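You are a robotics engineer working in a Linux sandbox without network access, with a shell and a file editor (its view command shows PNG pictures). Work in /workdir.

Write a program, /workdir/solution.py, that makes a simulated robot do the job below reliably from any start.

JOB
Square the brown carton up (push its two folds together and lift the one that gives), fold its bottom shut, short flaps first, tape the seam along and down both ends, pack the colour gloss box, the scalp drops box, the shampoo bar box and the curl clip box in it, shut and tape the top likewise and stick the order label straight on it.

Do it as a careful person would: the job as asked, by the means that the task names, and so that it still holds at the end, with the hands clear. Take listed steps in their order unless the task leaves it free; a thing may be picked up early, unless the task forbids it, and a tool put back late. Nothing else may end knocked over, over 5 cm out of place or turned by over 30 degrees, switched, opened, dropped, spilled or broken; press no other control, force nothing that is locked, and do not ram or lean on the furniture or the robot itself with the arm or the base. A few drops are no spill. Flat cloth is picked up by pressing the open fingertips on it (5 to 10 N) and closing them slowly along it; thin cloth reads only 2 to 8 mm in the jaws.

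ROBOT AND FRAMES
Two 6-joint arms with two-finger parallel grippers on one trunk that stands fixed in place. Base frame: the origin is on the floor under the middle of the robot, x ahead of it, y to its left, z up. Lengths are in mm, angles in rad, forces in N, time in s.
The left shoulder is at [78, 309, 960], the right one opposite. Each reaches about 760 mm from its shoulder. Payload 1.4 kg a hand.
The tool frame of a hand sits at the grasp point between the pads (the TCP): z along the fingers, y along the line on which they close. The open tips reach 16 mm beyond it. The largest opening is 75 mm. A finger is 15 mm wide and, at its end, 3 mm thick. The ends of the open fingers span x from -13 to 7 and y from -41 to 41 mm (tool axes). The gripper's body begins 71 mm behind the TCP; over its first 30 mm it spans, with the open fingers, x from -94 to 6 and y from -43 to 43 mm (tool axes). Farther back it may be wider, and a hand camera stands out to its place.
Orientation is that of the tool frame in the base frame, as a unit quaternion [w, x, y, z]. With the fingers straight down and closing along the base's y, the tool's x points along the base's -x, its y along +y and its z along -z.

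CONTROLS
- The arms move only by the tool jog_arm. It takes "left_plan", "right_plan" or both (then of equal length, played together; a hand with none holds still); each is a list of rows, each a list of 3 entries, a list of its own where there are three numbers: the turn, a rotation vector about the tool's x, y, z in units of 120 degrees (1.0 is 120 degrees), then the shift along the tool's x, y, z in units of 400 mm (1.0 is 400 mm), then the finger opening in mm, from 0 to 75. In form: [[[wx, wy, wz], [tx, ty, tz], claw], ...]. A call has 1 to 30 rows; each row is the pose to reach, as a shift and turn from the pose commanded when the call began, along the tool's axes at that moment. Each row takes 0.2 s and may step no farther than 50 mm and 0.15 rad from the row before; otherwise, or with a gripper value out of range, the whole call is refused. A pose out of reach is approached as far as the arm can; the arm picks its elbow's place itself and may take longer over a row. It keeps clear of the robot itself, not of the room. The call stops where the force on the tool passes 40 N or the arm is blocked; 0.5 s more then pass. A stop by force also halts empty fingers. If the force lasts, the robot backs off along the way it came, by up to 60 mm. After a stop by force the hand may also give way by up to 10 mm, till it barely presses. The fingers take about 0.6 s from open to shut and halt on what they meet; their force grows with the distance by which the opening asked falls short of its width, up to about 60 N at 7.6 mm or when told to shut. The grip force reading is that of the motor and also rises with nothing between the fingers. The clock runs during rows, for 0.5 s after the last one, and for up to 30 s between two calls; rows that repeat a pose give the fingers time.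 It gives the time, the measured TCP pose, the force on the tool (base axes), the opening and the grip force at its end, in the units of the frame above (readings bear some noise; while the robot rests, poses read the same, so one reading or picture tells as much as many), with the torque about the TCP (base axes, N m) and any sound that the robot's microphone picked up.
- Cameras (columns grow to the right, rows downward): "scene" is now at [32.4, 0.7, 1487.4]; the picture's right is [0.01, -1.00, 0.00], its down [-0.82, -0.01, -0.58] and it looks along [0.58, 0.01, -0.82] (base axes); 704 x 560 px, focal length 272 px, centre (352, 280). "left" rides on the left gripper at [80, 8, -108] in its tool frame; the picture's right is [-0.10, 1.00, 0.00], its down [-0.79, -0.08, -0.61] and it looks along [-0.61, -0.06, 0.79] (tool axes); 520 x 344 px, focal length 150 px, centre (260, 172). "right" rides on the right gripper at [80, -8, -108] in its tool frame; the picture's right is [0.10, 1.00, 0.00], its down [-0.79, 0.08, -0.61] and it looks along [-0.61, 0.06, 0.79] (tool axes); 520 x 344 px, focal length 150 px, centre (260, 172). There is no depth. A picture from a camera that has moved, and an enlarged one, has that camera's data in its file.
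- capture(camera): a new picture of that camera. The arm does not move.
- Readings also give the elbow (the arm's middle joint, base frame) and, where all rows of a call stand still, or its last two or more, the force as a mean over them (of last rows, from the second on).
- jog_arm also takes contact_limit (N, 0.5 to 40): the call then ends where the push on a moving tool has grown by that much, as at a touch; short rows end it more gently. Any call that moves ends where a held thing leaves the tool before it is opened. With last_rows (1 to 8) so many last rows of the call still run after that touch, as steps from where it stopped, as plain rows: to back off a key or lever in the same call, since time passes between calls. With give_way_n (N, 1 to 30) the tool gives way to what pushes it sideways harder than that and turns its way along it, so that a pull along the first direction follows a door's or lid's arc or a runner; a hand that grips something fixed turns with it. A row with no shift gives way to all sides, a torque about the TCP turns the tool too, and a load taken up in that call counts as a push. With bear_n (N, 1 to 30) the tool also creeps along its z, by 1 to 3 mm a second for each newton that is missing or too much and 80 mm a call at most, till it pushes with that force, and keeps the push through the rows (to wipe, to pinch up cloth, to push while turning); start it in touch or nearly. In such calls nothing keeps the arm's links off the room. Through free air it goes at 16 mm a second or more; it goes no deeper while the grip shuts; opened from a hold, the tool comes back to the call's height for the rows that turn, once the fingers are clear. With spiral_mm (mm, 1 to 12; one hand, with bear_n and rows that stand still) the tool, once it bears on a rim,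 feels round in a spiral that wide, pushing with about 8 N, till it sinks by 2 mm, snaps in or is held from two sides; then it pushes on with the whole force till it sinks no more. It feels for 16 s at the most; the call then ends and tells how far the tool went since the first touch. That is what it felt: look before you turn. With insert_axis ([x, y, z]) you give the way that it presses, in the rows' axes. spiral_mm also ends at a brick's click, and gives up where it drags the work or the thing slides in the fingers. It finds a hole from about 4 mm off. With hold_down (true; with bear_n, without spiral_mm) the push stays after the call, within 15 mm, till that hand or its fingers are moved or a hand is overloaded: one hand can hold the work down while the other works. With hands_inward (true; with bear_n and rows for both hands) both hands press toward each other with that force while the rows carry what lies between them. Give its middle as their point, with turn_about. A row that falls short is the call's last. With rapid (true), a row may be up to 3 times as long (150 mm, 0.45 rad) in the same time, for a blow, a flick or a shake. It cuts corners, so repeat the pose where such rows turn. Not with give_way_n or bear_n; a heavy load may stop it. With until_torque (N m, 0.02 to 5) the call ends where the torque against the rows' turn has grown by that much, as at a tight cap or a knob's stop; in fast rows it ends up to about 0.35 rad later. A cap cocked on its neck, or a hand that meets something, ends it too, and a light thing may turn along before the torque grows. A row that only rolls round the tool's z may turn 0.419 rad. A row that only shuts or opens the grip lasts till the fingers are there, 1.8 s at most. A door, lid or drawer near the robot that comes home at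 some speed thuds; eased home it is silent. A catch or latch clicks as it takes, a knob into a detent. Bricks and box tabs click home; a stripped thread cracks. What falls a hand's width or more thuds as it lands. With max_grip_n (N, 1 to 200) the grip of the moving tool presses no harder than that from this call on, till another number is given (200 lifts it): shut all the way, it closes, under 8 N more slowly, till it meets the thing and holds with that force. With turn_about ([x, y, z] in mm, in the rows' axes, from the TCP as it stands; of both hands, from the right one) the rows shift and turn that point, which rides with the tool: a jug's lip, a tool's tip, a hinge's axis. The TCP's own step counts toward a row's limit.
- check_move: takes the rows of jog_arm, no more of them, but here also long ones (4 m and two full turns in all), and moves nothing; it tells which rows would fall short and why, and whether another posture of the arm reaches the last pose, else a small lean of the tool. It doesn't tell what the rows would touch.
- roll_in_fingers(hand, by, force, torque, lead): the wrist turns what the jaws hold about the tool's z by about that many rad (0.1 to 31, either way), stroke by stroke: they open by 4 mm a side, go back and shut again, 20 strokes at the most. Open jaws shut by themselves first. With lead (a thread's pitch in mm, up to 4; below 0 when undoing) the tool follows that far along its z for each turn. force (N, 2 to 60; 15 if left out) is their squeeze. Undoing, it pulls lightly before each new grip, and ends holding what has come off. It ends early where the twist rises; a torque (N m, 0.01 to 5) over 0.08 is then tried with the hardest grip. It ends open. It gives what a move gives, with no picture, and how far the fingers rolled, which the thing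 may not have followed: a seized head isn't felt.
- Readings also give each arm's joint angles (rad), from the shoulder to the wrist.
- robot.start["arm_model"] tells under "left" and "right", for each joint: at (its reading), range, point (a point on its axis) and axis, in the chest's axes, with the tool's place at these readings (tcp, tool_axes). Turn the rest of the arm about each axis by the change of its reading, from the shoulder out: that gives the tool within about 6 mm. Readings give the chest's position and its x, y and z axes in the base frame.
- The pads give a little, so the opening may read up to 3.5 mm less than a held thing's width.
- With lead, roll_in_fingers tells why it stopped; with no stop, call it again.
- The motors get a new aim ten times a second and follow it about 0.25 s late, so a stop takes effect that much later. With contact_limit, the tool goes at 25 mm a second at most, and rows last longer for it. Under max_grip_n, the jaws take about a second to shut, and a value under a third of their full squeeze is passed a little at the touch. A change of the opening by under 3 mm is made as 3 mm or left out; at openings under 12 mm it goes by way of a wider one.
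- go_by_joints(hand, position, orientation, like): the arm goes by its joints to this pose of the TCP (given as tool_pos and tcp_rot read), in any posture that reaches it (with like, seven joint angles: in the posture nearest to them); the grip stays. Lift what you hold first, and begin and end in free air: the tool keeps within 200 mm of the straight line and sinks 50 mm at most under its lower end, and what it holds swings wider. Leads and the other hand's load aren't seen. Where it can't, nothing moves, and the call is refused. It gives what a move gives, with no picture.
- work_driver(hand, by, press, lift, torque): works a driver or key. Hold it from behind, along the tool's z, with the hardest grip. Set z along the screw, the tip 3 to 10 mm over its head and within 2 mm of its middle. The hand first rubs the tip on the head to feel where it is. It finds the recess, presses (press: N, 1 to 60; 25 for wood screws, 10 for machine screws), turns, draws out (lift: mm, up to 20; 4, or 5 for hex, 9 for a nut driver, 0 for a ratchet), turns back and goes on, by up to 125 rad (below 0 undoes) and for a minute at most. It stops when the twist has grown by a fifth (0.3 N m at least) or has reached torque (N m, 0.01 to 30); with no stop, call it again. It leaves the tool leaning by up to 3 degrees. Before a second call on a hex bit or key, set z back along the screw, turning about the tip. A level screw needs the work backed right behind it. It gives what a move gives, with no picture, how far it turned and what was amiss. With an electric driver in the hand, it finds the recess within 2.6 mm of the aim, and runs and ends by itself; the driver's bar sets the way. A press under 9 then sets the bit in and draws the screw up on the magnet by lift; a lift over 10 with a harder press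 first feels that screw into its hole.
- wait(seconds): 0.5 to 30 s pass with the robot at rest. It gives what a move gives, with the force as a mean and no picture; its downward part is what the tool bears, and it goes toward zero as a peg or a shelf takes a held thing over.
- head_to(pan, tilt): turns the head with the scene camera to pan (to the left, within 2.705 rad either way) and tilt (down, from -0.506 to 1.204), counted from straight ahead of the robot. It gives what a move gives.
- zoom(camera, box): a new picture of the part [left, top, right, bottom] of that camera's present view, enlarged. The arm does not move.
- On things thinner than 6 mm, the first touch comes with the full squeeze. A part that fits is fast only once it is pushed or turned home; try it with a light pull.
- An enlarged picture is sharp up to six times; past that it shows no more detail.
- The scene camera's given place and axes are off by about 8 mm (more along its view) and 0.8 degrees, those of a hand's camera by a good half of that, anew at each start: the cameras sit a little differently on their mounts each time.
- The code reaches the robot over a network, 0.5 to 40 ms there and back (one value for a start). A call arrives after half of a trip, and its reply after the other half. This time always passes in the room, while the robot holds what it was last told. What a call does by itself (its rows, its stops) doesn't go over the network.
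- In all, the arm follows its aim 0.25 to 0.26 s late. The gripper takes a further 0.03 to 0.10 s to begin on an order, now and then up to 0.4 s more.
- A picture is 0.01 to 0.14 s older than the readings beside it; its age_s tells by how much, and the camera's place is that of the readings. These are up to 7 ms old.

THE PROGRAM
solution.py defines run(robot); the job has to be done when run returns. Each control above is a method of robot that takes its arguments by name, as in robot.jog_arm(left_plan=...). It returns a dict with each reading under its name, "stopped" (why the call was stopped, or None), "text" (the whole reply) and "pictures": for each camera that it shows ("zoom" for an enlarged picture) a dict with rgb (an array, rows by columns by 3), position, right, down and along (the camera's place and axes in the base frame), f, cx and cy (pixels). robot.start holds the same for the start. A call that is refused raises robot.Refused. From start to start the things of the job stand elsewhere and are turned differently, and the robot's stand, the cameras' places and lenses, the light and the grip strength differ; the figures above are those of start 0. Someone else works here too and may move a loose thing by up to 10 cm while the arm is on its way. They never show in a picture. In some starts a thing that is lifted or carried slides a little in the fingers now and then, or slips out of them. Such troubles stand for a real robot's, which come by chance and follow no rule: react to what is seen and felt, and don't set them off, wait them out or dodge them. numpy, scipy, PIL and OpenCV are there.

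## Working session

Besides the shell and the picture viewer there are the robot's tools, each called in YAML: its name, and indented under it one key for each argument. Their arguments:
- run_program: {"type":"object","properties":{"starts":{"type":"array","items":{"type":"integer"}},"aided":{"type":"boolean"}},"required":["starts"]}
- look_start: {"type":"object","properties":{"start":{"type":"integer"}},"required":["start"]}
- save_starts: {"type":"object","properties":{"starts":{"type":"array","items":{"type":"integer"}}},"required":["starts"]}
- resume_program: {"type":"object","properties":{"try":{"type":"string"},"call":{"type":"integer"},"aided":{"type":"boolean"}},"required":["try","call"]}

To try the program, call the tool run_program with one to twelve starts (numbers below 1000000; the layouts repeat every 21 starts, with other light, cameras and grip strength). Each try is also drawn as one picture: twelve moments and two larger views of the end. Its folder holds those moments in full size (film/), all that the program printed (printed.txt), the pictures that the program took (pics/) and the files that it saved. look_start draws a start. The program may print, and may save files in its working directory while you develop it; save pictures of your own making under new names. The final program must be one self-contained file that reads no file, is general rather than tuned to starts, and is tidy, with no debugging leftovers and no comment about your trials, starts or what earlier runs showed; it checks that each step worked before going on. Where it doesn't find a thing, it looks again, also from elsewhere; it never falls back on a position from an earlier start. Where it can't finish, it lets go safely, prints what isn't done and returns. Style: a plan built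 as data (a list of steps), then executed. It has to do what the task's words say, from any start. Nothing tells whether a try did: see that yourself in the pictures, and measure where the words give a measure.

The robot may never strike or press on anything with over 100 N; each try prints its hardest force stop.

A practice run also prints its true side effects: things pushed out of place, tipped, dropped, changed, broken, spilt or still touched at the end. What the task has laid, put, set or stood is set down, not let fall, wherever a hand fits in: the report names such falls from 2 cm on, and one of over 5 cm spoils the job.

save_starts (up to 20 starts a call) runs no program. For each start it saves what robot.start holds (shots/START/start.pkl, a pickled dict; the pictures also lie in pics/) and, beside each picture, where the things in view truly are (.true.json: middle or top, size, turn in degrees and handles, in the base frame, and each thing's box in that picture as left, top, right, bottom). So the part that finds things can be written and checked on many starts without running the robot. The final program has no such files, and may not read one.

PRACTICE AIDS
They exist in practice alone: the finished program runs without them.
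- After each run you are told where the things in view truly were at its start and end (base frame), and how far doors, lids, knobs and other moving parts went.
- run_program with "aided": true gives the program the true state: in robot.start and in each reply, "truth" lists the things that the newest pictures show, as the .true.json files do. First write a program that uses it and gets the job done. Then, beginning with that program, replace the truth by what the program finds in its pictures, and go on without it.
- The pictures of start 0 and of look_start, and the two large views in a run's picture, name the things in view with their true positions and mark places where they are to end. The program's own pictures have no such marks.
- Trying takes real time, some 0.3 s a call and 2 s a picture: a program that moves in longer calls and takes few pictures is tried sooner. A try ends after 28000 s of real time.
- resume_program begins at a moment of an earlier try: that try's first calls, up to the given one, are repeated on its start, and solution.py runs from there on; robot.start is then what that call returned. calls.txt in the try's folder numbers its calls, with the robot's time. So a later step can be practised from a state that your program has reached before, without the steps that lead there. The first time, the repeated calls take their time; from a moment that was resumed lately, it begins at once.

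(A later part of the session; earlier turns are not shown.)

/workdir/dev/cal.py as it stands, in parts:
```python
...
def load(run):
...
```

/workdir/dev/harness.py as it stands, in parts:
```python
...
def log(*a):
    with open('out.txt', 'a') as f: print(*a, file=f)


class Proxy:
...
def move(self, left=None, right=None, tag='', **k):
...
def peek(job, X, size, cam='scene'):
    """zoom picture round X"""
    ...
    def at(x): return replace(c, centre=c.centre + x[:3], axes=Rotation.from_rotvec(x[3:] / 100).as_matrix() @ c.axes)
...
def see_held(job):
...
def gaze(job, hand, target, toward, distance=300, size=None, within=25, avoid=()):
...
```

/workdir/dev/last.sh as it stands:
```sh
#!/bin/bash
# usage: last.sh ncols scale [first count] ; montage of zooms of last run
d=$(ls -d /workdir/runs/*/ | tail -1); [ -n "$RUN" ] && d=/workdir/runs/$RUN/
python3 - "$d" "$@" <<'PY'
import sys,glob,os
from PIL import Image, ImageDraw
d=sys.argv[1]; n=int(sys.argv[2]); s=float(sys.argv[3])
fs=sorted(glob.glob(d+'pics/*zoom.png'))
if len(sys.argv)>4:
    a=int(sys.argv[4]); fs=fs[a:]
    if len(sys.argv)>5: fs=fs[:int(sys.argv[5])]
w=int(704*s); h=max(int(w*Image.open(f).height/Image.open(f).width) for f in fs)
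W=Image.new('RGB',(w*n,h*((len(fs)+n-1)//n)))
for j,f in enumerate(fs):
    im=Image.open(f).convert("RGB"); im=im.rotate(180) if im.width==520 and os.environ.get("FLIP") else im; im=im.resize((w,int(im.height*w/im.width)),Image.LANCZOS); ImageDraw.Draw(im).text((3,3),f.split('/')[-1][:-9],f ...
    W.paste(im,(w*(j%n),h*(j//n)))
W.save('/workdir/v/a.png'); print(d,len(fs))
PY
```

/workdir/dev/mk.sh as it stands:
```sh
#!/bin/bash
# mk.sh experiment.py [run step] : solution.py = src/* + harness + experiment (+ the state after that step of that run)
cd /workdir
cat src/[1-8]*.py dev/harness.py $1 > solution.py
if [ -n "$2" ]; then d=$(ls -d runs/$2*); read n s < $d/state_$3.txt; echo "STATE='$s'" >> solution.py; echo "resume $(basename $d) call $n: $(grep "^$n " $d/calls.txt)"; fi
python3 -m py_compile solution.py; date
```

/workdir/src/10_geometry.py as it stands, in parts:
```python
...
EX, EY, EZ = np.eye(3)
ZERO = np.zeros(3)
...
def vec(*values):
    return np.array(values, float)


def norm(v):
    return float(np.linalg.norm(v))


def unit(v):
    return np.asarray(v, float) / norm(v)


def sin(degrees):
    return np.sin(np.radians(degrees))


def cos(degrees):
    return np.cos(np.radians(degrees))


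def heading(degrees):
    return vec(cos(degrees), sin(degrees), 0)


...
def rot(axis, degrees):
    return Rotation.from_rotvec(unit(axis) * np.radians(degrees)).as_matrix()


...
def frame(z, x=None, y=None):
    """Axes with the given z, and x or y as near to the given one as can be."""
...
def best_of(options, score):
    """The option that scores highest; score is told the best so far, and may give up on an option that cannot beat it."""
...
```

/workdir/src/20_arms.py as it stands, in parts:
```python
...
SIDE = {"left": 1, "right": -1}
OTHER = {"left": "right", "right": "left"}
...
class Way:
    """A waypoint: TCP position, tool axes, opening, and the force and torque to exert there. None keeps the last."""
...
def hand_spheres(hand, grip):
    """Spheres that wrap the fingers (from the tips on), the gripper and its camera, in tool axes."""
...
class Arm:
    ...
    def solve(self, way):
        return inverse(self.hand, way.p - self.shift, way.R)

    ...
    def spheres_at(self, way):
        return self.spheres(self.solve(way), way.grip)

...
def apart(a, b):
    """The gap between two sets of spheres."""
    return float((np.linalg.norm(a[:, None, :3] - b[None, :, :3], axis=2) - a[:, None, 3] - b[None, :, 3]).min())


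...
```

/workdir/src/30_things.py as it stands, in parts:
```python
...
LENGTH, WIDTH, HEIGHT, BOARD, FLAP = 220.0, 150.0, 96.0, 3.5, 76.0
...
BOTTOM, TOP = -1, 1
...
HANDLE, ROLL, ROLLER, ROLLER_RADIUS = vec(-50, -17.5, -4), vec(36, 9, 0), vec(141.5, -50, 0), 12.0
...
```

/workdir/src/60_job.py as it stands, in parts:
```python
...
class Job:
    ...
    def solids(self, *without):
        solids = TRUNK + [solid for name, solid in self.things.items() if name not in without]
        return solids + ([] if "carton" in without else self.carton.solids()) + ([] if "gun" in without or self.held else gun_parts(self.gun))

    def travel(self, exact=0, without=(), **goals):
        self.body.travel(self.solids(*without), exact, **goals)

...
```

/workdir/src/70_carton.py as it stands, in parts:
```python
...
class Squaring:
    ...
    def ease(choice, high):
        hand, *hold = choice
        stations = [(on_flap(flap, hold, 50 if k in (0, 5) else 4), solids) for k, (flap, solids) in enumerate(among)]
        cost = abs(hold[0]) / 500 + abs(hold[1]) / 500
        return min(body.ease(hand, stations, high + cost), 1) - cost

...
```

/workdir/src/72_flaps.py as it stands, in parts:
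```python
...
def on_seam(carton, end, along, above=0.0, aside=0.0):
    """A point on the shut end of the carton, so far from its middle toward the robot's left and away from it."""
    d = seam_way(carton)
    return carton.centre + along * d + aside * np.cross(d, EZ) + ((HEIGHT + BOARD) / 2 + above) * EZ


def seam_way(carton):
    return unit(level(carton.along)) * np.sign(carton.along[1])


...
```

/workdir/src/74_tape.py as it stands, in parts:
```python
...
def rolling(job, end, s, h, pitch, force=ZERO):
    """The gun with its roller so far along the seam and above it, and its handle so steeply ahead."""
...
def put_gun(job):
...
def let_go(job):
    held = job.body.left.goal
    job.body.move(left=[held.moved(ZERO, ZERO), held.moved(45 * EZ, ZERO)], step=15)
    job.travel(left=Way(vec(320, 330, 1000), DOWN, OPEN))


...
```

View /workdir/v/a.png

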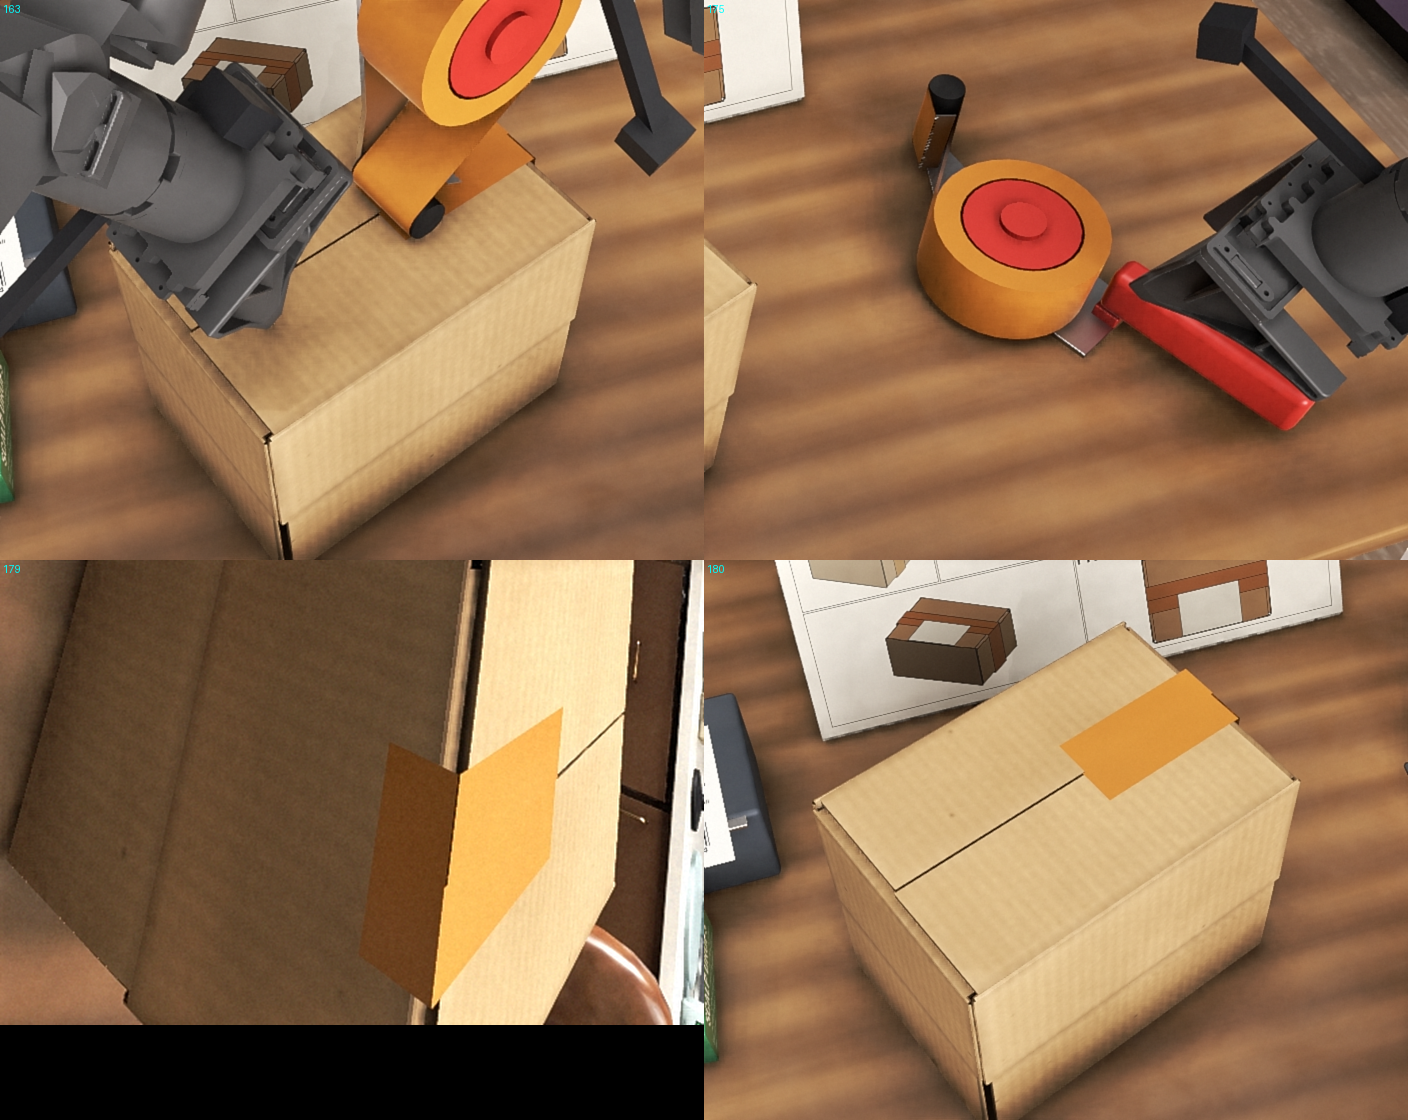

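```bash
cd /workdir; cat runs/050*/out.txt | cut -c1-220; FLIP=1 RUN=$(basename $(ls -d runs/050*)) dev/last.sh 3 0.66 -10
```

```text
  HELD scene [ 49.7 -17.5  12.8] -> [ 59.1 -17.3   6.7] 90 [[463.0, -333.0, 1077.0]]
  SEE now #194 c=[ 463.4 -155.2  864. ] psi=-83.4 up=[-0. -0.] ang=89.2 bb=90 fb=90 lb=90 rb=90 rt=-0 err=0.8
aim left 1.04 [-0.06, -0.58, -0.81] [-1.0, 0.02, 0.06]
  near #198 t=382.2 l tip=[450.  -33.2 879.2] e=[ 0.8 -1.3  0.5] re=[-0.1  0.   0. ] w=0.0
  near #198 t=382.2 r tip=[ 510.4 -307.8 1051.2] e=[0.3 2.3 0.5] re=[ 0.2 -0.   0.4] w=21.8
  press #199 t=383.8 l tip=[452.7 -40.8 880.9] e=[ 2.6 -1.9  2.1] re=[-0.5 -0.5  0. ] w=0.0
  press #199 t=383.8 r tip=[ 509.2 -299.4 1056.4] e=[-0.   2.8  5.5] re=[ 1.2 -0.5  0.1] w=21.8
  roll #200 t=385.7 r tip=[ 508.2 -299.7 1082.2] e=[-1.1  2.5  3.3] re=[ 1.1 -0.6 -0. ] w=21.8
   force [2.2, -4.8, -11.6]
  SEE now #206 c=[ 464.  -152.3  864. ] psi=-83.2 up=[-0.  -0.1] ang=89.2 bb=90 fb=90 ft=1 lb=90 rb=90 rt=-0 err=0.7
  near #209 t=395.2 l tip=[448.7 -28.4 876.8] e=[-0.5  0.6 -1.9] re=[0.1 0.2 0.1] w=0.0
  near #209 t=395.2 r tip=[ 511.4 -307.2 1049.7] e=[-0.1 -0.1 -1. ] re=[ 0.2  0.1 -0.1] w=21.8
  press #210 t=396.9 l tip=[448.5 -38.9 881.3] e=[-1.6 -2.8  2.6] re=[-0.4 -0.3 -0.2] w=0.0
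  press #210 t=396.9 r tip=[ 507.2 -294.5 1047.7] e=[-3.2  4.4 -2.8] re=[1.8 0.9 0.5] w=21.8
  roll #211 t=398.9 r tip=[ 508.5 -293.8 1075.6] e=[-1.9  5.  -3. ] re=[1.7 0.6 0.5] w=21.9
   force [2.5, -9.2, -10.8]
  SEE now #217 c=[ 467.1 -149.4  864. ] psi=-83.1 up=[-0.1 -0. ] ang=89.2 bb=90 bt=-0 fb=90 lb=90 rb=90 rt=0 err=0.6
  near #220 t=408.9 l tip=[453.4 -26.6 878.7] e=[ 1.1 -0.5 -0. ] re=[-0.  -0.2  0. ] w=0.0
  near #220 t=408.9 r tip=[ 523.7 -388.1 1016.2] e=[-1.1  1.1 -1.5] re=[0.3 0.1 0.1] w=21.8
  press #221 t=410.5 l tip=[451.7 -36.1 880.4] e=[-1.4 -2.9  1.7] re=[-0.2 -0.1 -0.2] w=0.0
  press #221 t=410.5 r tip=[ 521.7 -378.7 1017.9] e=[-2.2  2.4  0.1] re=[1.7 0.6 0.2] w=21.8
  roll #222 t=412.4 r tip=[ 521.5 -377.6 1042.7] e=[-2.3  3.6 -2.9] re=[1.5 1.1 0.3] w=21.8
   force [0.5, -6.6, -10.3]
  SEE now #228 c=[ 468.4 -148.   864. ] psi=-84.0 up=[0. 0.] ang=89.2 bb=90 bt=-0 fb=90 lb=90 rb=90 rt=0 err=0.7
  near #231 t=422.9 l tip=[456.2 -25.6 879.9] e=[ 0.7 -1.   1.1] re=[-0.  -0.1 -0. ] w=0.0
  near #231 t=422.9 r tip=[ 523.8 -389.7 1049.1] e=[ 1.1 -1.   3.2] re=[-0.4 -0.6  0.1] w=21.8
  press #232 t=424.9 l tip=[453.7 -35.7 882.2] e=[-2.3 -3.8  3.3] re=[-1.   0.4 -0. ] w=0.0
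  press #232 t=424.9 r tip=[ 518.8 -376.9 1044.2] e=[-2.9  3.6 -1.5] re=[2.2 1.1 0.3] w=21.8
  roll #233 t=426.8 r tip=[ 518.3 -377.3 1012.9] e=[-3.3  3.2 -4.7] re=[2.1 1.2 0.1] w=21.8
   force [-0.2, -12.1, 0.9]
  SEE now #239 c=[ 466.6 -146.5  864. ] psi=-85.0 up=[ 0. -0.] ang=89.2 bb=90 fb=90 ft=1 lb=90 rb=90 rt=0 err=0.6
  near #241 t=435.9 l tip=[457.1 -23.3 878.7] e=[ 1.3 -0.3 -0. ] re=[ 0.   0.  -0.1] w=0.0
  near #241 t=435.9 r tip=[ 512.5 -341.6 1041.1] e=[ 0.1  0.8 -0.1] re=[ 0.1 -0.   0.3] w=21.8
  press #242 t=437.9 l tip=[456.7 -34.9 883.1] e=[ 0.1 -4.7  4.2] re=[-0.9 -0.6 -0.2] w=0.0
  press #242 t=437.9 r tip=[ 509.  -327.6 1042.2] e=[-2.7  6.5  1. ] re=[2.8 0.4 0.8] w=22.1
  roll #243 t=440.6 r tip=[ 507.3 -325.7 1088.6] e=[-4.3  8.5 -2.3] re=[2.7 1.1 0.3] w=22.2
   force [0.9, -11.3, -8.6]
== test done #248 t=447.2 cpu=1.9
/workdir/runs/050_start12/ 10
```

View /workdir/v/a.png

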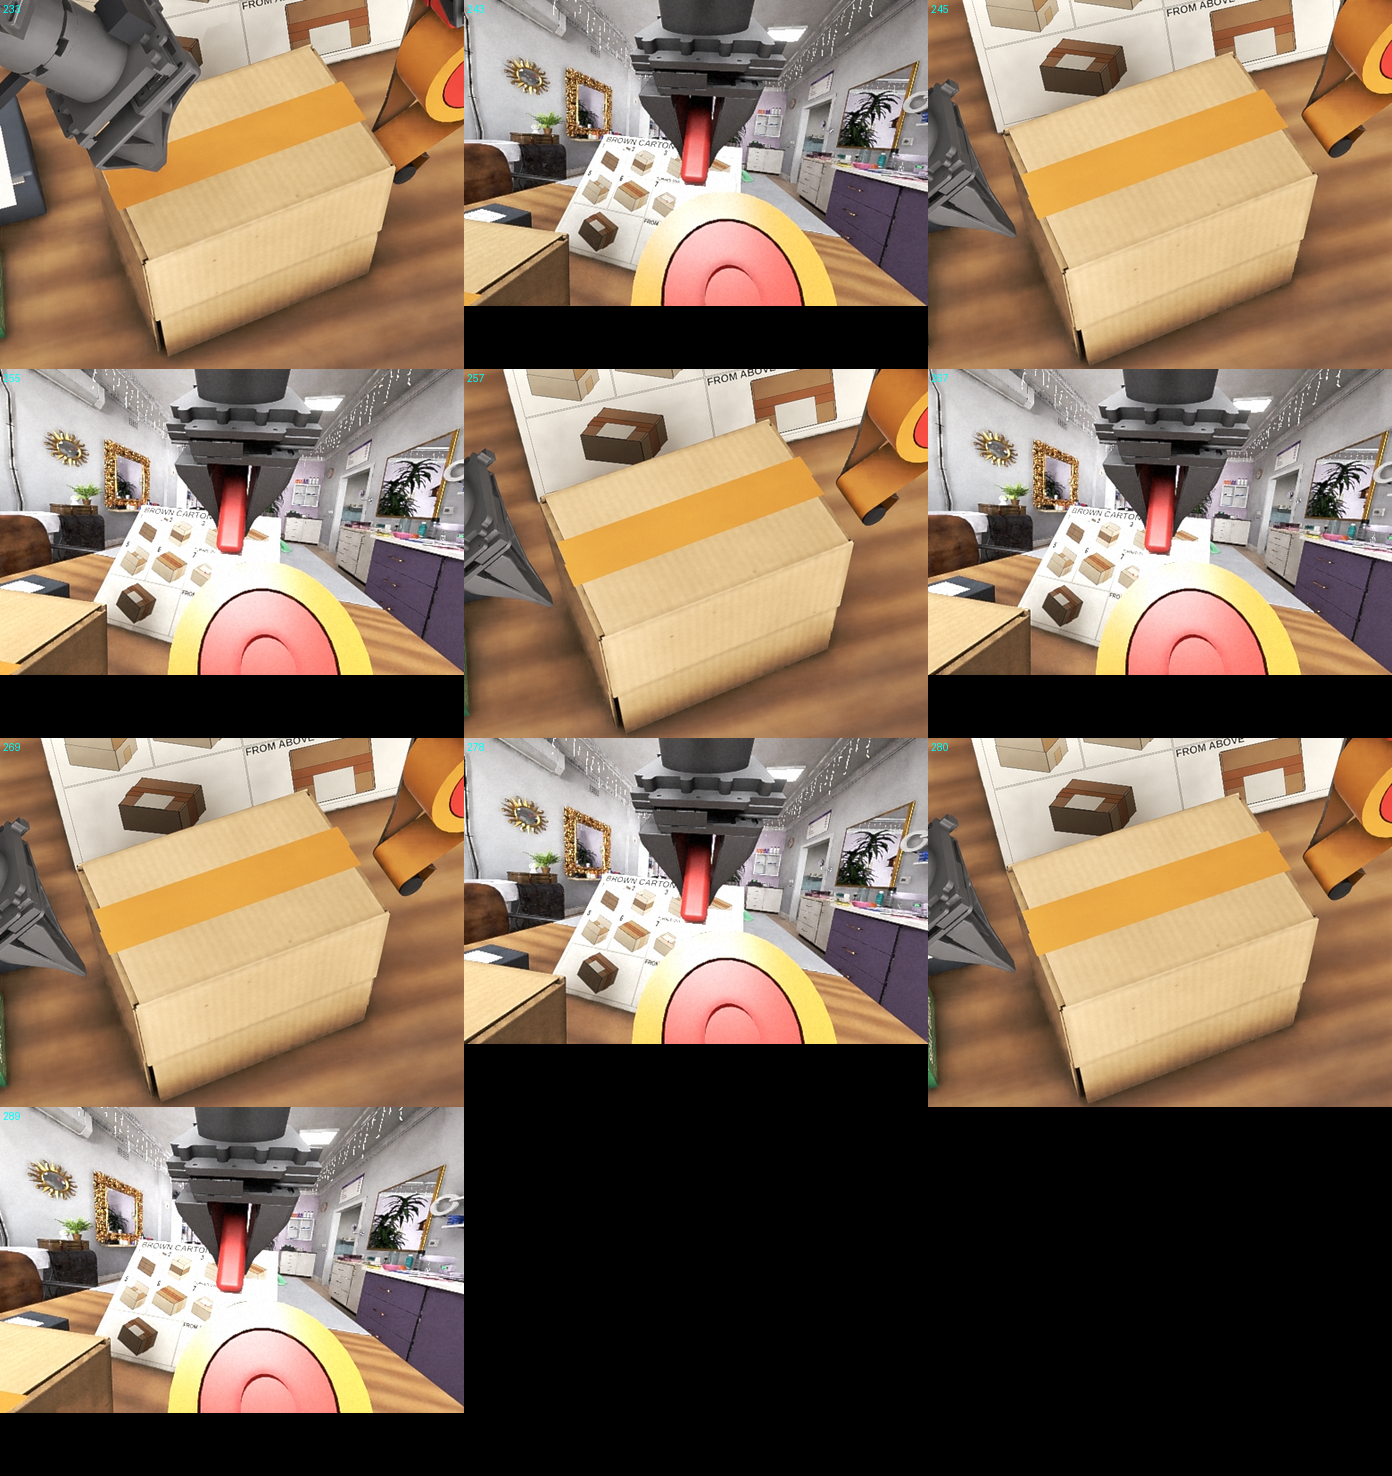

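```bash
cd /workdir; cat > dev/x13.py <<'EOF'
half = LENGTH / 2 + BOARD
def corner(job,end,th,pitch,F,sgn=-1):
    d=seam_way(job.carton)
    return rolling(job,end,sgn*(half+12*sin(th)),12*cos(th)-2,pitch,F*(-sgn*sin(th)*d-cos(th)*EZ))
def test(job, end=BOTTOM):
    body, d = job.body, seam_way(job.carton)
    body.move(right=[rolling(job, end, -60, 12, 80), rolling(job, end, -80, 50, 88)], step=8)
    see_held(job)
    body.move(right=rolling(job, end, -90, 22, 88), exact=2)
    body.move(right=rolling(job, end, -90, 12, 88,-6*EZ), step=4, hold=1, tag='down')
    body.move(right=[corner(job,end,th,88+th*0.5,6) for th in (0,22,45,68,90)], step=4, turn=3, hold=2, tag='round')
    peek(job,on_seam(job.carton,end,-half,-10),260)
    body.move(right=rolling(job,end,-half-12,-65,133,6*d-EZ), step=3, hold=3, tag='downwall')
    peek(job,on_seam(job.carton,end,-half,-10),260)
    body.move(right=rolling(job,end,-half-12,-4,133,6*d+EZ), step=3, hold=1, tag='upwall')
    body.move(right=[rolling(job,end,-half-12,-4,133),rolling(job,end,-half-45,10,120)], step=6)
    let_go(job)
    job.grasp=job.held.centre
    put_gun(job)
    gaze(job,'right',on_seam(job.carton,end,-half,-30), unit(d-0.4*EZ), 220, 200)
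STEPS=[('tape',None),('test',test)]
EOF
dev/mk.sh dev/x13.py 043 tape
```

```text
resume 043_start12 call 132: 132 223.9 s zoom
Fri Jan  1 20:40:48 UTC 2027
```

resume_program:
  try: "043_start12"
  call: 132
  aided: true

```text
start 12: the program ran to its end; ended at 280 s after 25 calls; force stops 0; side effects: none; picture: runs/052_start12/film.png
truly, at the start (base frame, mm): brown carton middle [440.0, -145.0, 742.0], turned -90.0 degrees; colour gloss box middle [359.0, 245.0, 758.0], turned 14.0 degrees; brown carton inside top [398.0, -145.0, 818.0], turned -90.0 degrees; scalp drops box middle [491.0, 96.0, 758.0], turned 84.0 degrees; shampoo bar box middle [310.0, 81.0, 755.0], turned -53.0 degrees; curl clip box middle [533.0, 201.0, 752.0], turned -28.0 degrees; order label middle [590.0, 80.0, 815.0], turned -90.0 degrees; brown carton left bottom flap middle [358.0, -110.0, 748.0], turned to 0.0 degrees (shut 90.0, open 0.0); brown carton front bottom flap middle [354.0, -145.0, 742.0], turned to 0.0 degrees (shut 90.0, open 0.0); brown carton left wall middle [440.0, -110.0, 748.0], turned to 2.0 degrees (shut 90.0, open 0.0); brown carton back bottom flap middle [354.0, -295.0, 751.0], turned to 0.0 degrees (shut 90.0, open 0.0); brown carton left top flap middle [522.0, -110.0, 748.0], turned to 0.0 degrees (shut 90.0, open 0.0); brown carton front top flap middle [526.0, -145.0, 742.0], turned to 0.0 degrees (shut 90.0, open 0.0); brown carton back wall middle [440.0, -295.0, 751.0], turned to 178.0 degrees (shut 90.0, open 0.0); brown carton back top flap middle [526.0, -295.0, 751.0], turned to 0.0 degrees (shut 90.0, open 0.0); label feeder middle [616.0, 80.0, 777.0], turned -90.0 degrees
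truly, at the end (base frame, mm): brown carton middle [376.0, -171.0, 864.0], turned -70.0 degrees; colour gloss box middle [359.0, 245.0, 758.0], turned 14.0 degrees; brown carton inside top [448.0, -144.0, 906.0], turned -70.0 degrees; scalp drops box middle [491.0, 96.0, 758.0], turned 84.0 degrees; shampoo bar box middle [310.0, 81.0, 755.0], turned -53.0 degrees; curl clip box middle [533.0, 201.0, 752.0], turned -28.0 degrees; order label middle [590.0, 80.0, 815.0], turned -90.0 degrees; brown carton right wall middle [487.0, -250.0, 864.0], turned to 89.3 degrees (shut 90.0, open 0.0); brown carton right bottom flap middle [475.0, -214.0, 908.0], turned to 90.0 degrees (shut 90.0, open 0.0); brown carton right top flap middle [487.0, -250.0, 782.0], turned to -0.0 degrees (shut 90.0, open 0.0); brown carton front bottom flap middle [412.0, -158.0, 912.0], turned to 90.3 degrees (shut 90.0, open 0.0); red tape gun middle [451.0, -527.0, 769.0], turned 27.0 degrees; brown carton front top flap middle [377.0, -170.0, 778.0], turned to 1.1 degrees (shut 90.0, open 0.0); brown carton back bottom flap middle [485.0, -132.0, 912.0], turned to 90.3 degrees (shut 90.0, open 0.0); brown carton back wall middle [521.0, -119.0, 864.0], turned to 90.7 degrees (shut 90.0, open 0.0); brown carton left bottom flap middle [423.0, -76.0, 908.0], turned to 90.0 degrees (shut 90.0, open 0.0)
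truly, parts that move: brown carton left bottom flap turns from 90 (shut) to 0 (open) degrees: 0 at the start, 0 to 90.2 on the way, 90 at the end; brown carton front bottom flap turns from 90 (shut) to 0 (open) degrees: 0 at the start, 0 to 90.3 on the way, 90.3 at the end; brown carton left wall turns from 90 (shut) to 0 (open) degrees: 2 at the start, 2 to 89.3 on the way, 89.3 at the end; brown carton back bottom flap turns from 90 (shut) to 0 (open) degrees: 0 at the start, 0 to 90.3 on the way, 90.3 at the end; brown carton left top flap turns from 90 (shut) to 0 (open) degrees: 0 at the start, 0 to 0 on the way, -0 at the end; brown carton front top flap turns from 90 (shut) to 0 (open) degrees: 0 at the start, 0 to 1.1 on the way, 1.1 at the end; brown carton back wall turns from 90 (shut) to 0 (open) degrees: 178 at the start, 90.7 to 178 on the way, 90.7 at the end; brown carton back top flap turns from 90 (shut) to 0 (open) degrees: 0 at the start, 0 to 0.2 on the way, 0.2 at the end
```

```bash
cd /workdir; cat $(ls -d runs/*/ | tail -1)out.txt | cut -c1-200; FLIP=1 dev/last.sh 2 0.8 -4
```

```text
  HELD scene [ 47.  -17.5  13. ] -> [ 58.2 -14.5   6.2] 91 [[474.0, -244.0, 1192.0]]
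  down #137 t=230.4 r tip=[ 514.7 -246.4 1117.9] e=[-2.9 -0.5 -1.4] re=[ 0.   0.6 -0.3] w=21.8
  round #139 t=242.3 r tip=[ 554.5 -363.8 1029.4] e=[-18.2  34.5   0.7] re=[8.3 6.1 5.4] w=21.8
  downwall #141 t=247.7 r tip=[ 555.2 -372.8 1000.3] e=[-17.8  25.6  33.8] re=[12.9  6.4  4. ] w=21.8
  upwall #143 t=252.7 r tip=[ 552.7 -369.1 1022.7] e=[-20.   29.2  -4.1] re=[10.3  7.9  4.8] w=21.8
  low #150 t=271.9 r tip=[ 416.9 -562.8  752.3] e=[0.  0.  2.5] re=[-0.1  0.   0. ] w=21.8
  set #151 t=273.5 r tip=[ 419.2 -562.1  749.4] e=[2.1 0.4 9.5] re=[ 0.7 -0.7  0. ] w=21.8
  GUN {'name': 'red tape gun', 'centre': [451.0, -527.0, 769.0], 'size': [307.0, 125.0, 58.0], 'yaw': 27.0, 'tilt': 0, 'foot_top_z': [740.0, 798.0], 'handles': [[376.0, -585.0, 769.0]]}
gaze 0.23 [0.1, 0.87, -0.48]
== test done #157 t=280.1 cpu=0.4
/workdir/runs/052_start12/ 4
```

View /workdir/v/a.png

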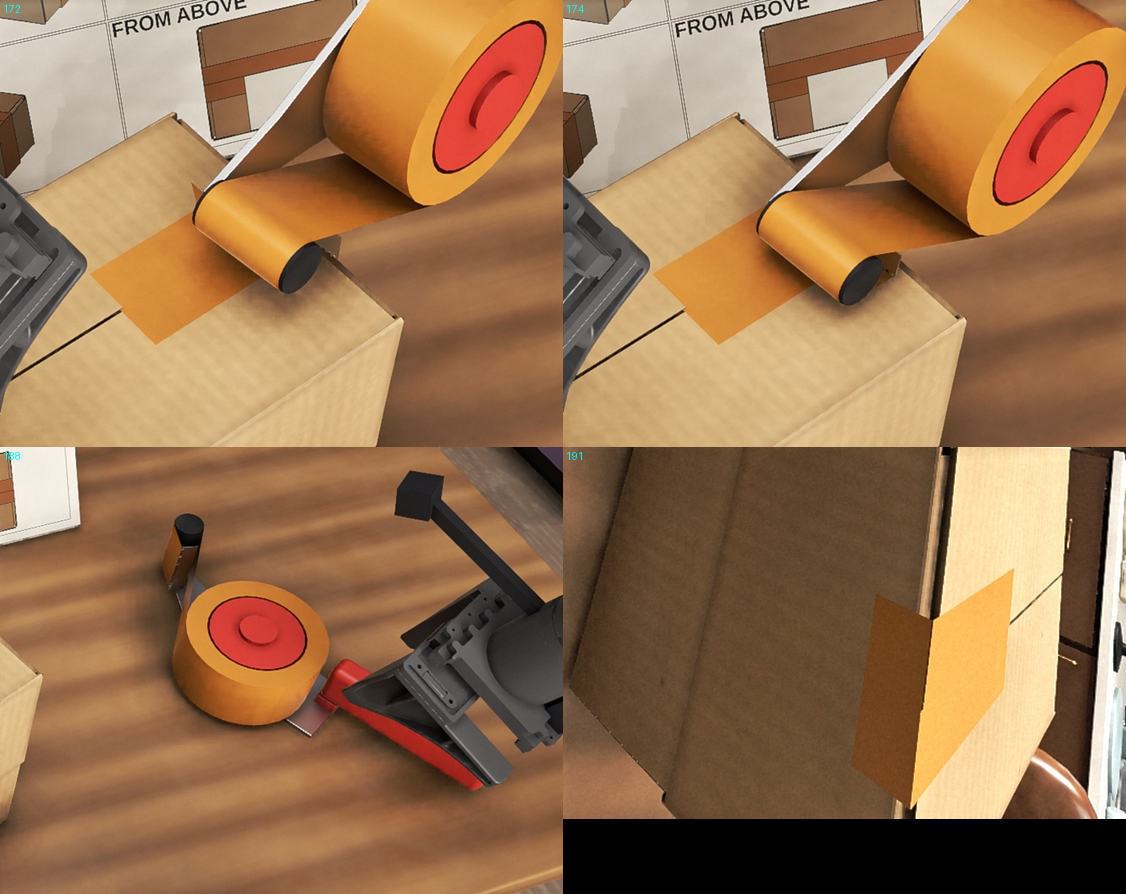

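```bash
cd /workdir; cat > dev/x13.py <<'EOF'
half = LENGTH / 2 + BOARD
def roller(job,tag):
    arm=job.body.right; p=arm.p+arm.R@job.held.at(*ROLLER); d=seam_way(job.carton); q=p-on_seam(job.carton,BOTTOM,0)
    log('     roller',tag,np.array([q@d,q@np.cross(d,EZ),q[2]]),'F',job.body.last['right_force'])
def test(job, end=BOTTOM):
    body, d = job.body, seam_way(job.carton)
    body.move(right=[rolling(job, end, -60, 12, 80), rolling(job, end, -80, 50, 88)], step=8)
    see_held(job)
    body.move(right=rolling(job, end, -90, 22, 88), exact=2)
    body.move(right=rolling(job, end, -90, 12, 88,-5*EZ), step=4, hold=1); roller(job,'down')
    body.move(right=rolling(job, end, -half-2, 12, 88,-5*EZ-d), step=4, hold=1); roller(job,'edge')
    body.move(right=rolling(job, end, -half-12, 2, 88,-4*EZ), step=3, hold=2); roller(job,'over')
    body.move(right=rolling(job, end, -half-12, -12, 88,-3*EZ+4*d), step=3, hold=2); roller(job,'below')
    peek(job,on_seam(job.carton,end,-half,-10),260)
    body.move(right=rolling(job,end,-half-12,-25,125,6*d-2*EZ), step=3, turn=4,hold=2); roller(job,'pitched')
    body.move(right=rolling(job,end,-half-12,-70,125,6*d-2*EZ), step=3, hold=3); roller(job,'downwall')
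    peek(job,on_seam(job.carton,end,-half,-10),260)
    body.move(right=rolling(job,end,-half-12,-6,125,6*d+EZ), step=3, hold=1); roller(job,'upwall')
    body.move(right=[rolling(job,end,-half-12,-6,125),rolling(job,end,-half-45,10,120)], step=6)
    let_go(job)
    job.grasp=job.held.centre
    put_gun(job)
    gaze(job,'right',on_seam(job.carton,end,-half,-30), unit(d-0.4*EZ), 220, 200)
STEPS=[('tape',None),('test',test)]
EOF
dev/mk.sh dev/x13.py 043 tape
```

```text
resume 043_start12 call 132: 132 223.9 s zoom
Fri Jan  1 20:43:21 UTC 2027
```

resume_program:
  try: "043_start12"
  call: 132
  aided: true

```text
start 12: the program ran to its end; ended at 284 s after 28 calls; force stops 0; side effects: none; picture: runs/053_start12/film.png
truly, at the start (base frame, mm): brown carton middle [440.0, -145.0, 742.0], turned -90.0 degrees; colour gloss box middle [359.0, 245.0, 758.0], turned 14.0 degrees; brown carton inside top [398.0, -145.0, 818.0], turned -90.0 degrees; scalp drops box middle [491.0, 96.0, 758.0], turned 84.0 degrees; shampoo bar box middle [310.0, 81.0, 755.0], turned -53.0 degrees; curl clip box middle [533.0, 201.0, 752.0], turned -28.0 degrees; order label middle [590.0, 80.0, 815.0], turned -90.0 degrees; brown carton left bottom flap middle [358.0, -110.0, 748.0], turned to 0.0 degrees (shut 90.0, open 0.0); brown carton front bottom flap middle [354.0, -145.0, 742.0], turned to 0.0 degrees (shut 90.0, open 0.0); brown carton left wall middle [440.0, -110.0, 748.0], turned to 2.0 degrees (shut 90.0, open 0.0); brown carton back bottom flap middle [354.0, -295.0, 751.0], turned to 0.0 degrees (shut 90.0, open 0.0); brown carton left top flap middle [522.0, -110.0, 748.0], turned to 0.0 degrees (shut 90.0, open 0.0); brown carton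 front top flap middle [526.0, -145.0, 742.0], turned to 0.0 degrees (shut 90.0, open 0.0); brown carton back wall middle [440.0, -295.0, 751.0], turned to 178.0 degrees (shut 90.0, open 0.0); brown carton back top flap middle [526.0, -295.0, 751.0], turned to 0.0 degrees (shut 90.0, open 0.0); label feeder middle [616.0, 80.0, 777.0], turned -90.0 degrees
truly, at the end (base frame, mm): brown carton middle [377.0, -170.0, 864.0], turned -70.0 degrees; colour gloss box middle [359.0, 245.0, 758.0], turned 14.0 degrees; brown carton inside top [449.0, -144.0, 906.0], turned -70.0 degrees; scalp drops box middle [491.0, 96.0, 758.0], turned 84.0 degrees; shampoo bar box middle [310.0, 81.0, 755.0], turned -53.0 degrees; curl clip box middle [533.0, 201.0, 752.0], turned -28.0 degrees; order label middle [590.0, 80.0, 815.0], turned -90.0 degrees; brown carton right wall middle [488.0, -249.0, 864.0], turned to 89.2 degrees (shut 90.0, open 0.0); brown carton right bottom flap middle [475.0, -213.0, 908.0], turned to 90.0 degrees (shut 90.0, open 0.0); brown carton right top flap middle [488.0, -249.0, 782.0], turned to -0.0 degrees (shut 90.0, open 0.0); brown carton front bottom flap middle [413.0, -157.0, 912.0], turned to 90.3 degrees (shut 90.0, open 0.0); red tape gun middle [451.0, -528.0, 769.0], turned 24.0 degrees; brown carton front top flap middle [378.0, -170.0, 778.0], turned to 0.8 degrees (shut 90.0, open 0.0); brown carton back bottom flap middle [486.0, -132.0, 912.0], turned to 90.3 degrees (shut 90.0, open 0.0); brown carton back wall middle [522.0, -119.0, 864.0], turned to 90.8 degrees (shut 90.0, open 0.0); brown carton left bottom flap middle [423.0, -76.0, 908.0], turned to 90.0 degrees (shut 90.0, open 0.0)
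truly, parts that move: brown carton left bottom flap turns from 90 (shut) to 0 (open) degrees: 0 at the start, 0 to 90.2 on the way, 90 at the end; brown carton front bottom flap turns from 90 (shut) to 0 (open) degrees: 0 at the start, 0 to 90.3 on the way, 90.3 at the end; brown carton left wall turns from 90 (shut) to 0 (open) degrees: 2 at the start, 2 to 89.3 on the way, 89.2 at the end; brown carton back bottom flap turns from 90 (shut) to 0 (open) degrees: 0 at the start, 0 to 90.3 on the way, 90.3 at the end; brown carton left top flap turns from 90 (shut) to 0 (open) degrees: 0 at the start, 0 to 0 on the way, -0 at the end; brown carton front top flap turns from 90 (shut) to 0 (open) degrees: 0 at the start, 0 to 0.8 on the way, 0.8 at the end; brown carton back wall turns from 90 (shut) to 0 (open) degrees: 178 at the start, 90.7 to 178 on the way, 90.8 at the end; brown carton back top flap turns from 90 (shut) to 0 (open) degrees: 0 at the start, 0 to 0.6 on the way, 0.6 at the end
```

```bash
cd /workdir; cat $(ls -d runs/*/ | tail -1)out.txt | cut -c1-200; FLIP=1 dev/last.sh 2 0.8 -4
```

```text
  HELD scene [ 47.  -17.5  13. ] -> [ 57.9 -13.9   5.5] 91 [[474.0, -244.0, 1192.0]]
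     roller down [-90.2  -4.9  11.3] F [5.2, 0.1, 4.6]
     roller edge [-126.6  -22.9  -11.3] F [-3.3, 1.5, -6.4]
     roller over [-126.1  -25.6  -21. ] F [0.8, 1.6, 0.8]
     roller below [-120.6  -19.8  -29. ] F [8.5, -3.0, 0.9]
     roller pitched [-117.6   -8.1  -33.7] F [-6.9, 1.7, -4.6]
     roller downwall [-118.    -6.9  -72.2] F [1.3, -4.5, 0.4]
     roller upwall [-116.8   -5.4   -5.2] F [6.4, -5.2, -7.8]
  low #153 t=275.4 r tip=[ 418.7 -562.8  751.6] e=[ 1.5 -0.8  2.3] re=[-0.2 -0.2  0.3] w=21.8
  set #154 t=276.9 r tip=[ 416.6 -563.1  748.7] e=[-0.4 -1.   9.5] re=[ 0.   0.3 -0.3] w=21.8
  GUN {'name': 'red tape gun', 'centre': [451.0, -528.0, 769.0], 'size': [307.0, 125.0, 58.0], 'yaw': 24.0, 'tilt': 0, 'foot_top_z': [740.0, 798.0], 'handles': [[373.0, -581.0, 769.0]]}
gaze 0.23 [0.1, 0.87, -0.48]
== test done #160 t=283.5 cpu=0.5
/workdir/runs/053_start12/ 4
```

View /workdir/v/a.png

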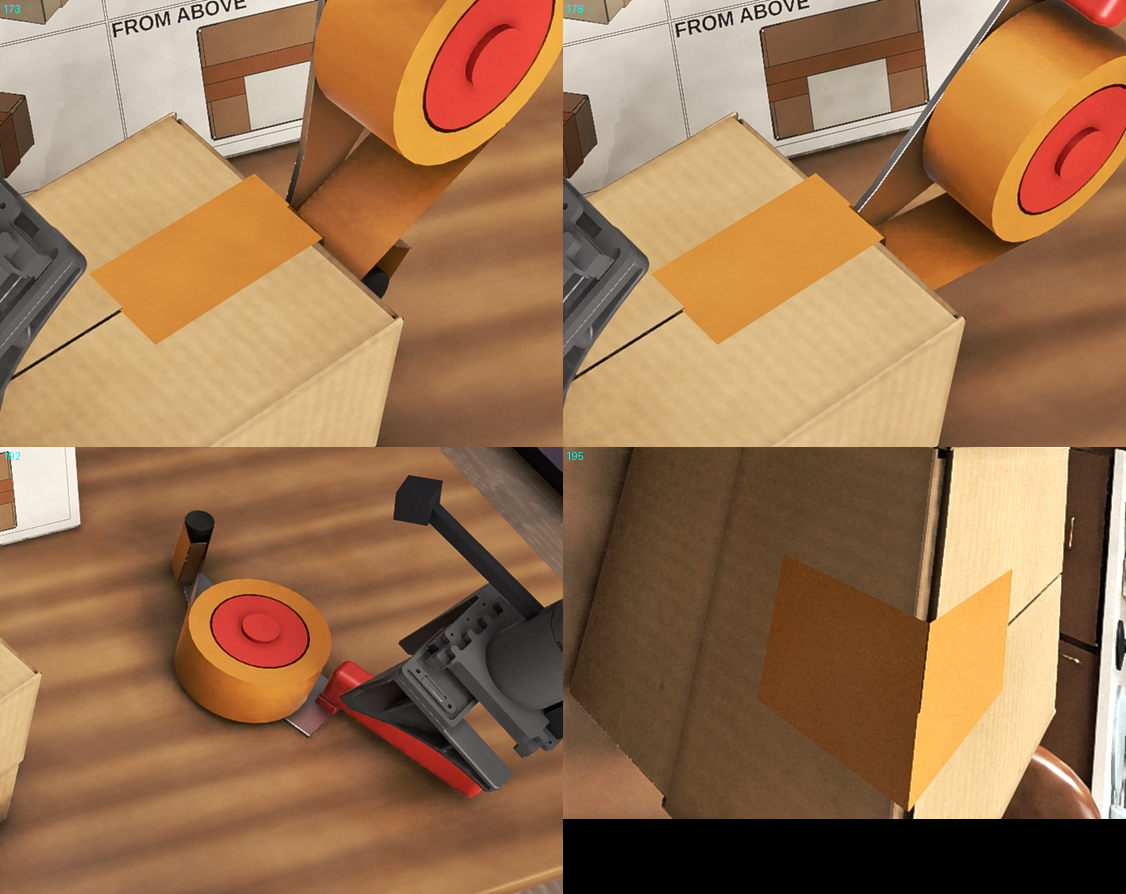

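```bash
cd /workdir
cat > dev/x14.py <<'EOF'
half = LENGTH / 2 + BOARD
def roller(job,tag):
    arm=job.body.right; p=arm.p+arm.R@job.held.at(*ROLLER); d=seam_way(job.carton); q=p-on_seam(job.carton,BOTTOM,0)
    log('     roller',tag,np.array([q@d,q@np.cross(d,EZ),q[2]]),'F',job.body.last['right_force'])
def view(job, hand, target, toward, distance, size):
    arm = job.body.arms[hand]; solids = job.solids(); other=job.body.arms[OTHER[hand]]; other=other.spheres_at(other.goal)
    eye=vec(80, 8 * SIDE[hand], -108); axis=unit(vec(-.61,-.06*SIDE[hand],.79))
    own=np.vstack([hand_spheres(hand,round(arm.goal.grip))[:-3],arm.load.spheres]); rel=own[:,:3]-eye; dist=np.linalg.norm(rel,axis=1)
    rays=[rot(EY,a)@rot(np.cross(axis,EY),b)@axis for a in (0,15,30) for b in (-45,-30,0,30,45)]
    rays=[r for r in rays if (np.arccos(rel@r/dist)-np.arcsin(np.minimum(own[:,3]/dist,1))).min()>0.12]
    base = frame(toward, x=np.cross(toward, vec(.3, .2, .9)))
    opts=[(base@rot(heading(a),l)@rot(EZ,r)@frame(ray,y=EY).T,ray,l) for ray in rays for l in (0,20,40) for a in range(0,360,45 if l else 360) for r in range(0,360,30)]
    def way(R,ray,l): return Way(target-R@(eye+distance*ray),R,arm.goal.grip,ZERO,ZERO)
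    def score(o,high):
        w=way(*o); cost=o[2]/100+norm(arm.solve(w)-arm.q)/8
        e=min(1,job.body.ease(hand,[(w,solids)],high+cost))
        return (e if e-cost<=high else min(e,apart(arm.spheres_at(w),other)/60))-cost
    o,e=best_of(opts,score); log('view',len(rays),round(e,2),o[1].round(2).tolist(),o[2])
    job.travel(**{hand:way(*o)}); peek(job,target,size,hand)
def test(job, end=BOTTOM):
    body, d = job.body, seam_way(job.carton)
    job.travel(right=rolling(job, end, -half - 45, -58, 125))
    see_held(job)
    body.move(right=rolling(job, end, -half - 22, -58, 125), step=10, exact=2); roller(job,'near')
    body.move(right=rolling(job, end, -half - 12, -58, 125, 6*d), step=4, hold=2); roller(job,'press')
    body.move(right=rolling(job,end,-half-12,-22,125,6*d+EZ), step=3, hold=1); roller(job,'upwall')
    body.move(right=[rolling(job,end,-half-12,-22,125),rolling(job,end,-half-45,-22,125)], step=6)
    view(job,'right',on_seam(job.carton,end,-half,-30), unit(d-0.3*EZ), 260, 200)
    job.travel(right=rolling(job, end, -half - 45, -58, 125))
    body.move(right=rolling(job, end, -half - 22, -58, 125), step=10, exact=2); roller(job,'near')
    body.move(right=rolling(job, end, -half - 12, -58, 125, 6*d), step=4, hold=2); roller(job,'press')
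    body.move(right=rolling(job,end,-half-12,-8,125,6*d+EZ), step=3, hold=1); roller(job,'upwall')
    body.move(right=rolling(job,end,-half-9,8,110,4*d), step=3, turn=3, hold=1); roller(job,'corner')
    body.move(right=rolling(job,end,-half+4,12,100,2*d-4*EZ), step=3, turn=3, hold=1); roller(job,'top')
    body.move(right=rolling(job,end,-60,12,85,1.5*d-6*EZ), step=6, turn=3, hold=1); roller(job,'along')
    body.move(right=[rolling(job,end,-60,12,85),rolling(job,end,-70,50,85)], step=6)
    view(job,'right',on_seam(job.carton,end,-half,-30), unit(d-0.3*EZ), 260, 200)
STEPS=[('hold',None),('test',test)]
EOF
dev/mk.sh dev/x14.py 043 hold
```

```text
resume 043_start12 call 109: 109 199.8 s zoom
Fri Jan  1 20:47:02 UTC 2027
```

resume_program:
  try: "043_start12"
  call: 109
  aided: true

```text
start 12: the program ran to its end; ended at 254 s after 23 calls; force stops 0; side effects: po carton back bottom is still touched; po carton front bottom is still touched; po gun is still touched; picture: runs/054_start12/film.png
truly, at the start (base frame, mm): brown carton middle [440.0, -145.0, 742.0], turned -90.0 degrees; colour gloss box middle [359.0, 245.0, 758.0], turned 14.0 degrees; brown carton inside top [398.0, -145.0, 818.0], turned -90.0 degrees; scalp drops box middle [491.0, 96.0, 758.0], turned 84.0 degrees; shampoo bar box middle [310.0, 81.0, 755.0], turned -53.0 degrees; curl clip box middle [533.0, 201.0, 752.0], turned -28.0 degrees; order label middle [590.0, 80.0, 815.0], turned -90.0 degrees; brown carton left bottom flap middle [358.0, -110.0, 748.0], turned to 0.0 degrees (shut 90.0, open 0.0); brown carton front bottom flap middle [354.0, -145.0, 742.0], turned to 0.0 degrees (shut 90.0, open 0.0); brown carton left wall middle [440.0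, -110.0, 748.0], turned to 2.0 degrees (shut 90.0, open 0.0); brown carton back bottom flap middle [354.0, -295.0, 751.0], turned to 0.0 degrees (shut 90.0, open 0.0); brown carton left top flap middle [522.0, -110.0, 748.0], turned to 0.0 degrees (shut 90.0, open 0.0); brown carton front top flap middle [526.0, -145.0, 742.0], turned to 0.0 degrees (shut 90.0, open 0.0); brown carton back wall middle [440.0, -295.0, 751.0], turned to 178.0 degrees (shut 90.0, open 0.0); brown carton back top flap middle [526.0, -295.0, 751.0], turned to 0.0 degrees (shut 90.0, open 0.0); label feeder middle [616.0, 80.0, 777.0], turned -90.0 degrees
truly, at the end (base frame, mm): brown carton middle [376.0, -169.0, 864.0], turned -70.0 degrees; colour gloss box middle [359.0, 245.0, 758.0], turned 14.0 degrees; brown carton inside top [448.0, -142.0, 906.0], turned -70.0 degrees; scalp drops box middle [491.0, 96.0, 758.0], turned 84.0 degrees; shampoo bar box middle [310.0, 81.0, 755.0], turned -53.0 degrees; curl clip box middle [533.0, 201.0, 752.0], turned -28.0 degrees; order label middle [590.0, 80.0, 815.0], turned -90.0 degrees; brown carton left bottom flap middle [423.0, -74.0, 908.0], turned to 90.0 degrees (shut 90.0, open 0.0); brown carton left wall middle [410.0, -38.0, 864.0], turned to 89.2 degrees (shut 90.0, open 0.0); red tape gun middle [581.0, -442.0, 926.0], turned -85.0 degrees; brown carton front bottom flap middle [412.0, -156.0, 912.0], turned to 90.3 degrees (shut 90.0, open 0.0); brown carton back bottom flap middle [485.0, -131.0, 912.0], turned to 90.3 degrees (shut 90.0, open 0.0); brown carton back wall middle [521.0, -118.0, 864.0], turned to 90.8 degrees (shut 90.0, open 0.0); brown carton left top flap middle [410.0, -38.0, 782.0], turned to -0.0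 degrees (shut 90.0, open 0.0); brown carton right bottom flap middle [474.0, -212.0, 908.0], turned to 90.1 degrees (shut 90.0, open 0.0); brown carton front top flap middle [376.0, -169.0, 778.0], turned to 0.7 degrees (shut 90.0, open 0.0)
truly, parts that move: brown carton left bottom flap turns from 90 (shut) to 0 (open) degrees: 0 at the start, 0 to 90.1 on the way, 90 at the end; brown carton front bottom flap turns from 90 (shut) to 0 (open) degrees: 0 at the start, 0 to 90.3 on the way, 90.3 at the end; brown carton left wall turns from 90 (shut) to 0 (open) degrees: 2 at the start, 2 to 89.3 on the way, 89.2 at the end; brown carton back bottom flap turns from 90 (shut) to 0 (open) degrees: 0 at the start, 0 to 90.3 on the way, 90.3 at the end; brown carton left top flap turns from 90 (shut) to 0 (open) degrees: 0 at the start, 0 to 0 on the way, -0 at the end; brown carton front top flap turns from 90 (shut) to 0 (open) degrees: 0 at the start, -0.9 to 0.7 on the way, 0.7 at the end; brown carton back wall turns from 90 (shut) to 0 (open) degrees: 178 at the start, 90.7 to 178 on the way, 90.8 at the end; brown carton back top flap turns from 90 (shut) to 0 (open) degrees: 0 at the start, 0 to 0 on the way, 0 at the end
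```

```bash
cd /workdir; cat $(ls -d runs/*/ | tail -1)out.txt | cut -c1-200; FLIP=1 dev/last.sh 3 0.6 -3
```

```text
  HELD scene [ 47.  -17.5  13. ] -> [ 55.4 -19.8   7.1] 91 [[548.0, -448.0, 1023.0]]
     roller near [-131.6   -0.9  -56. ] F [-0.1, -0.3, -9.6]
     roller press [-123.6   -2.4  -55.6] F [8.3, -11.0, -4.0]
     roller upwall [-122.4   -2.8  -22.8] F [1.6, -5.5, -10.6]
view 10 0.66 [-0.09, 0.75, 0.66] 20
     roller near [-137.4    1.2  -58.4] F [8.9, -7.0, -3.5]
     roller press [-127.5   -1.   -56.4] F [9.5, -13.9, -3.9]
     roller upwall [-126.5    0.1   -7.6] F [2.4, -5.8, -9.6]
     roller corner [-102.2   -2.1   19.9] F [9.4, -7.1, -1.7]
     roller top [-79.2  -9.   18.2] F [6.1, -4.0, 3.2]
     roller along [-48.1   2.7  20.3] F [5.8, -1.0, 7.6]
view 10 0.65 [-0.41, 0.75, 0.53] 20
== test done #132 t=253.8 cpu=1.5
/workdir/runs/054_start12/ 3
```

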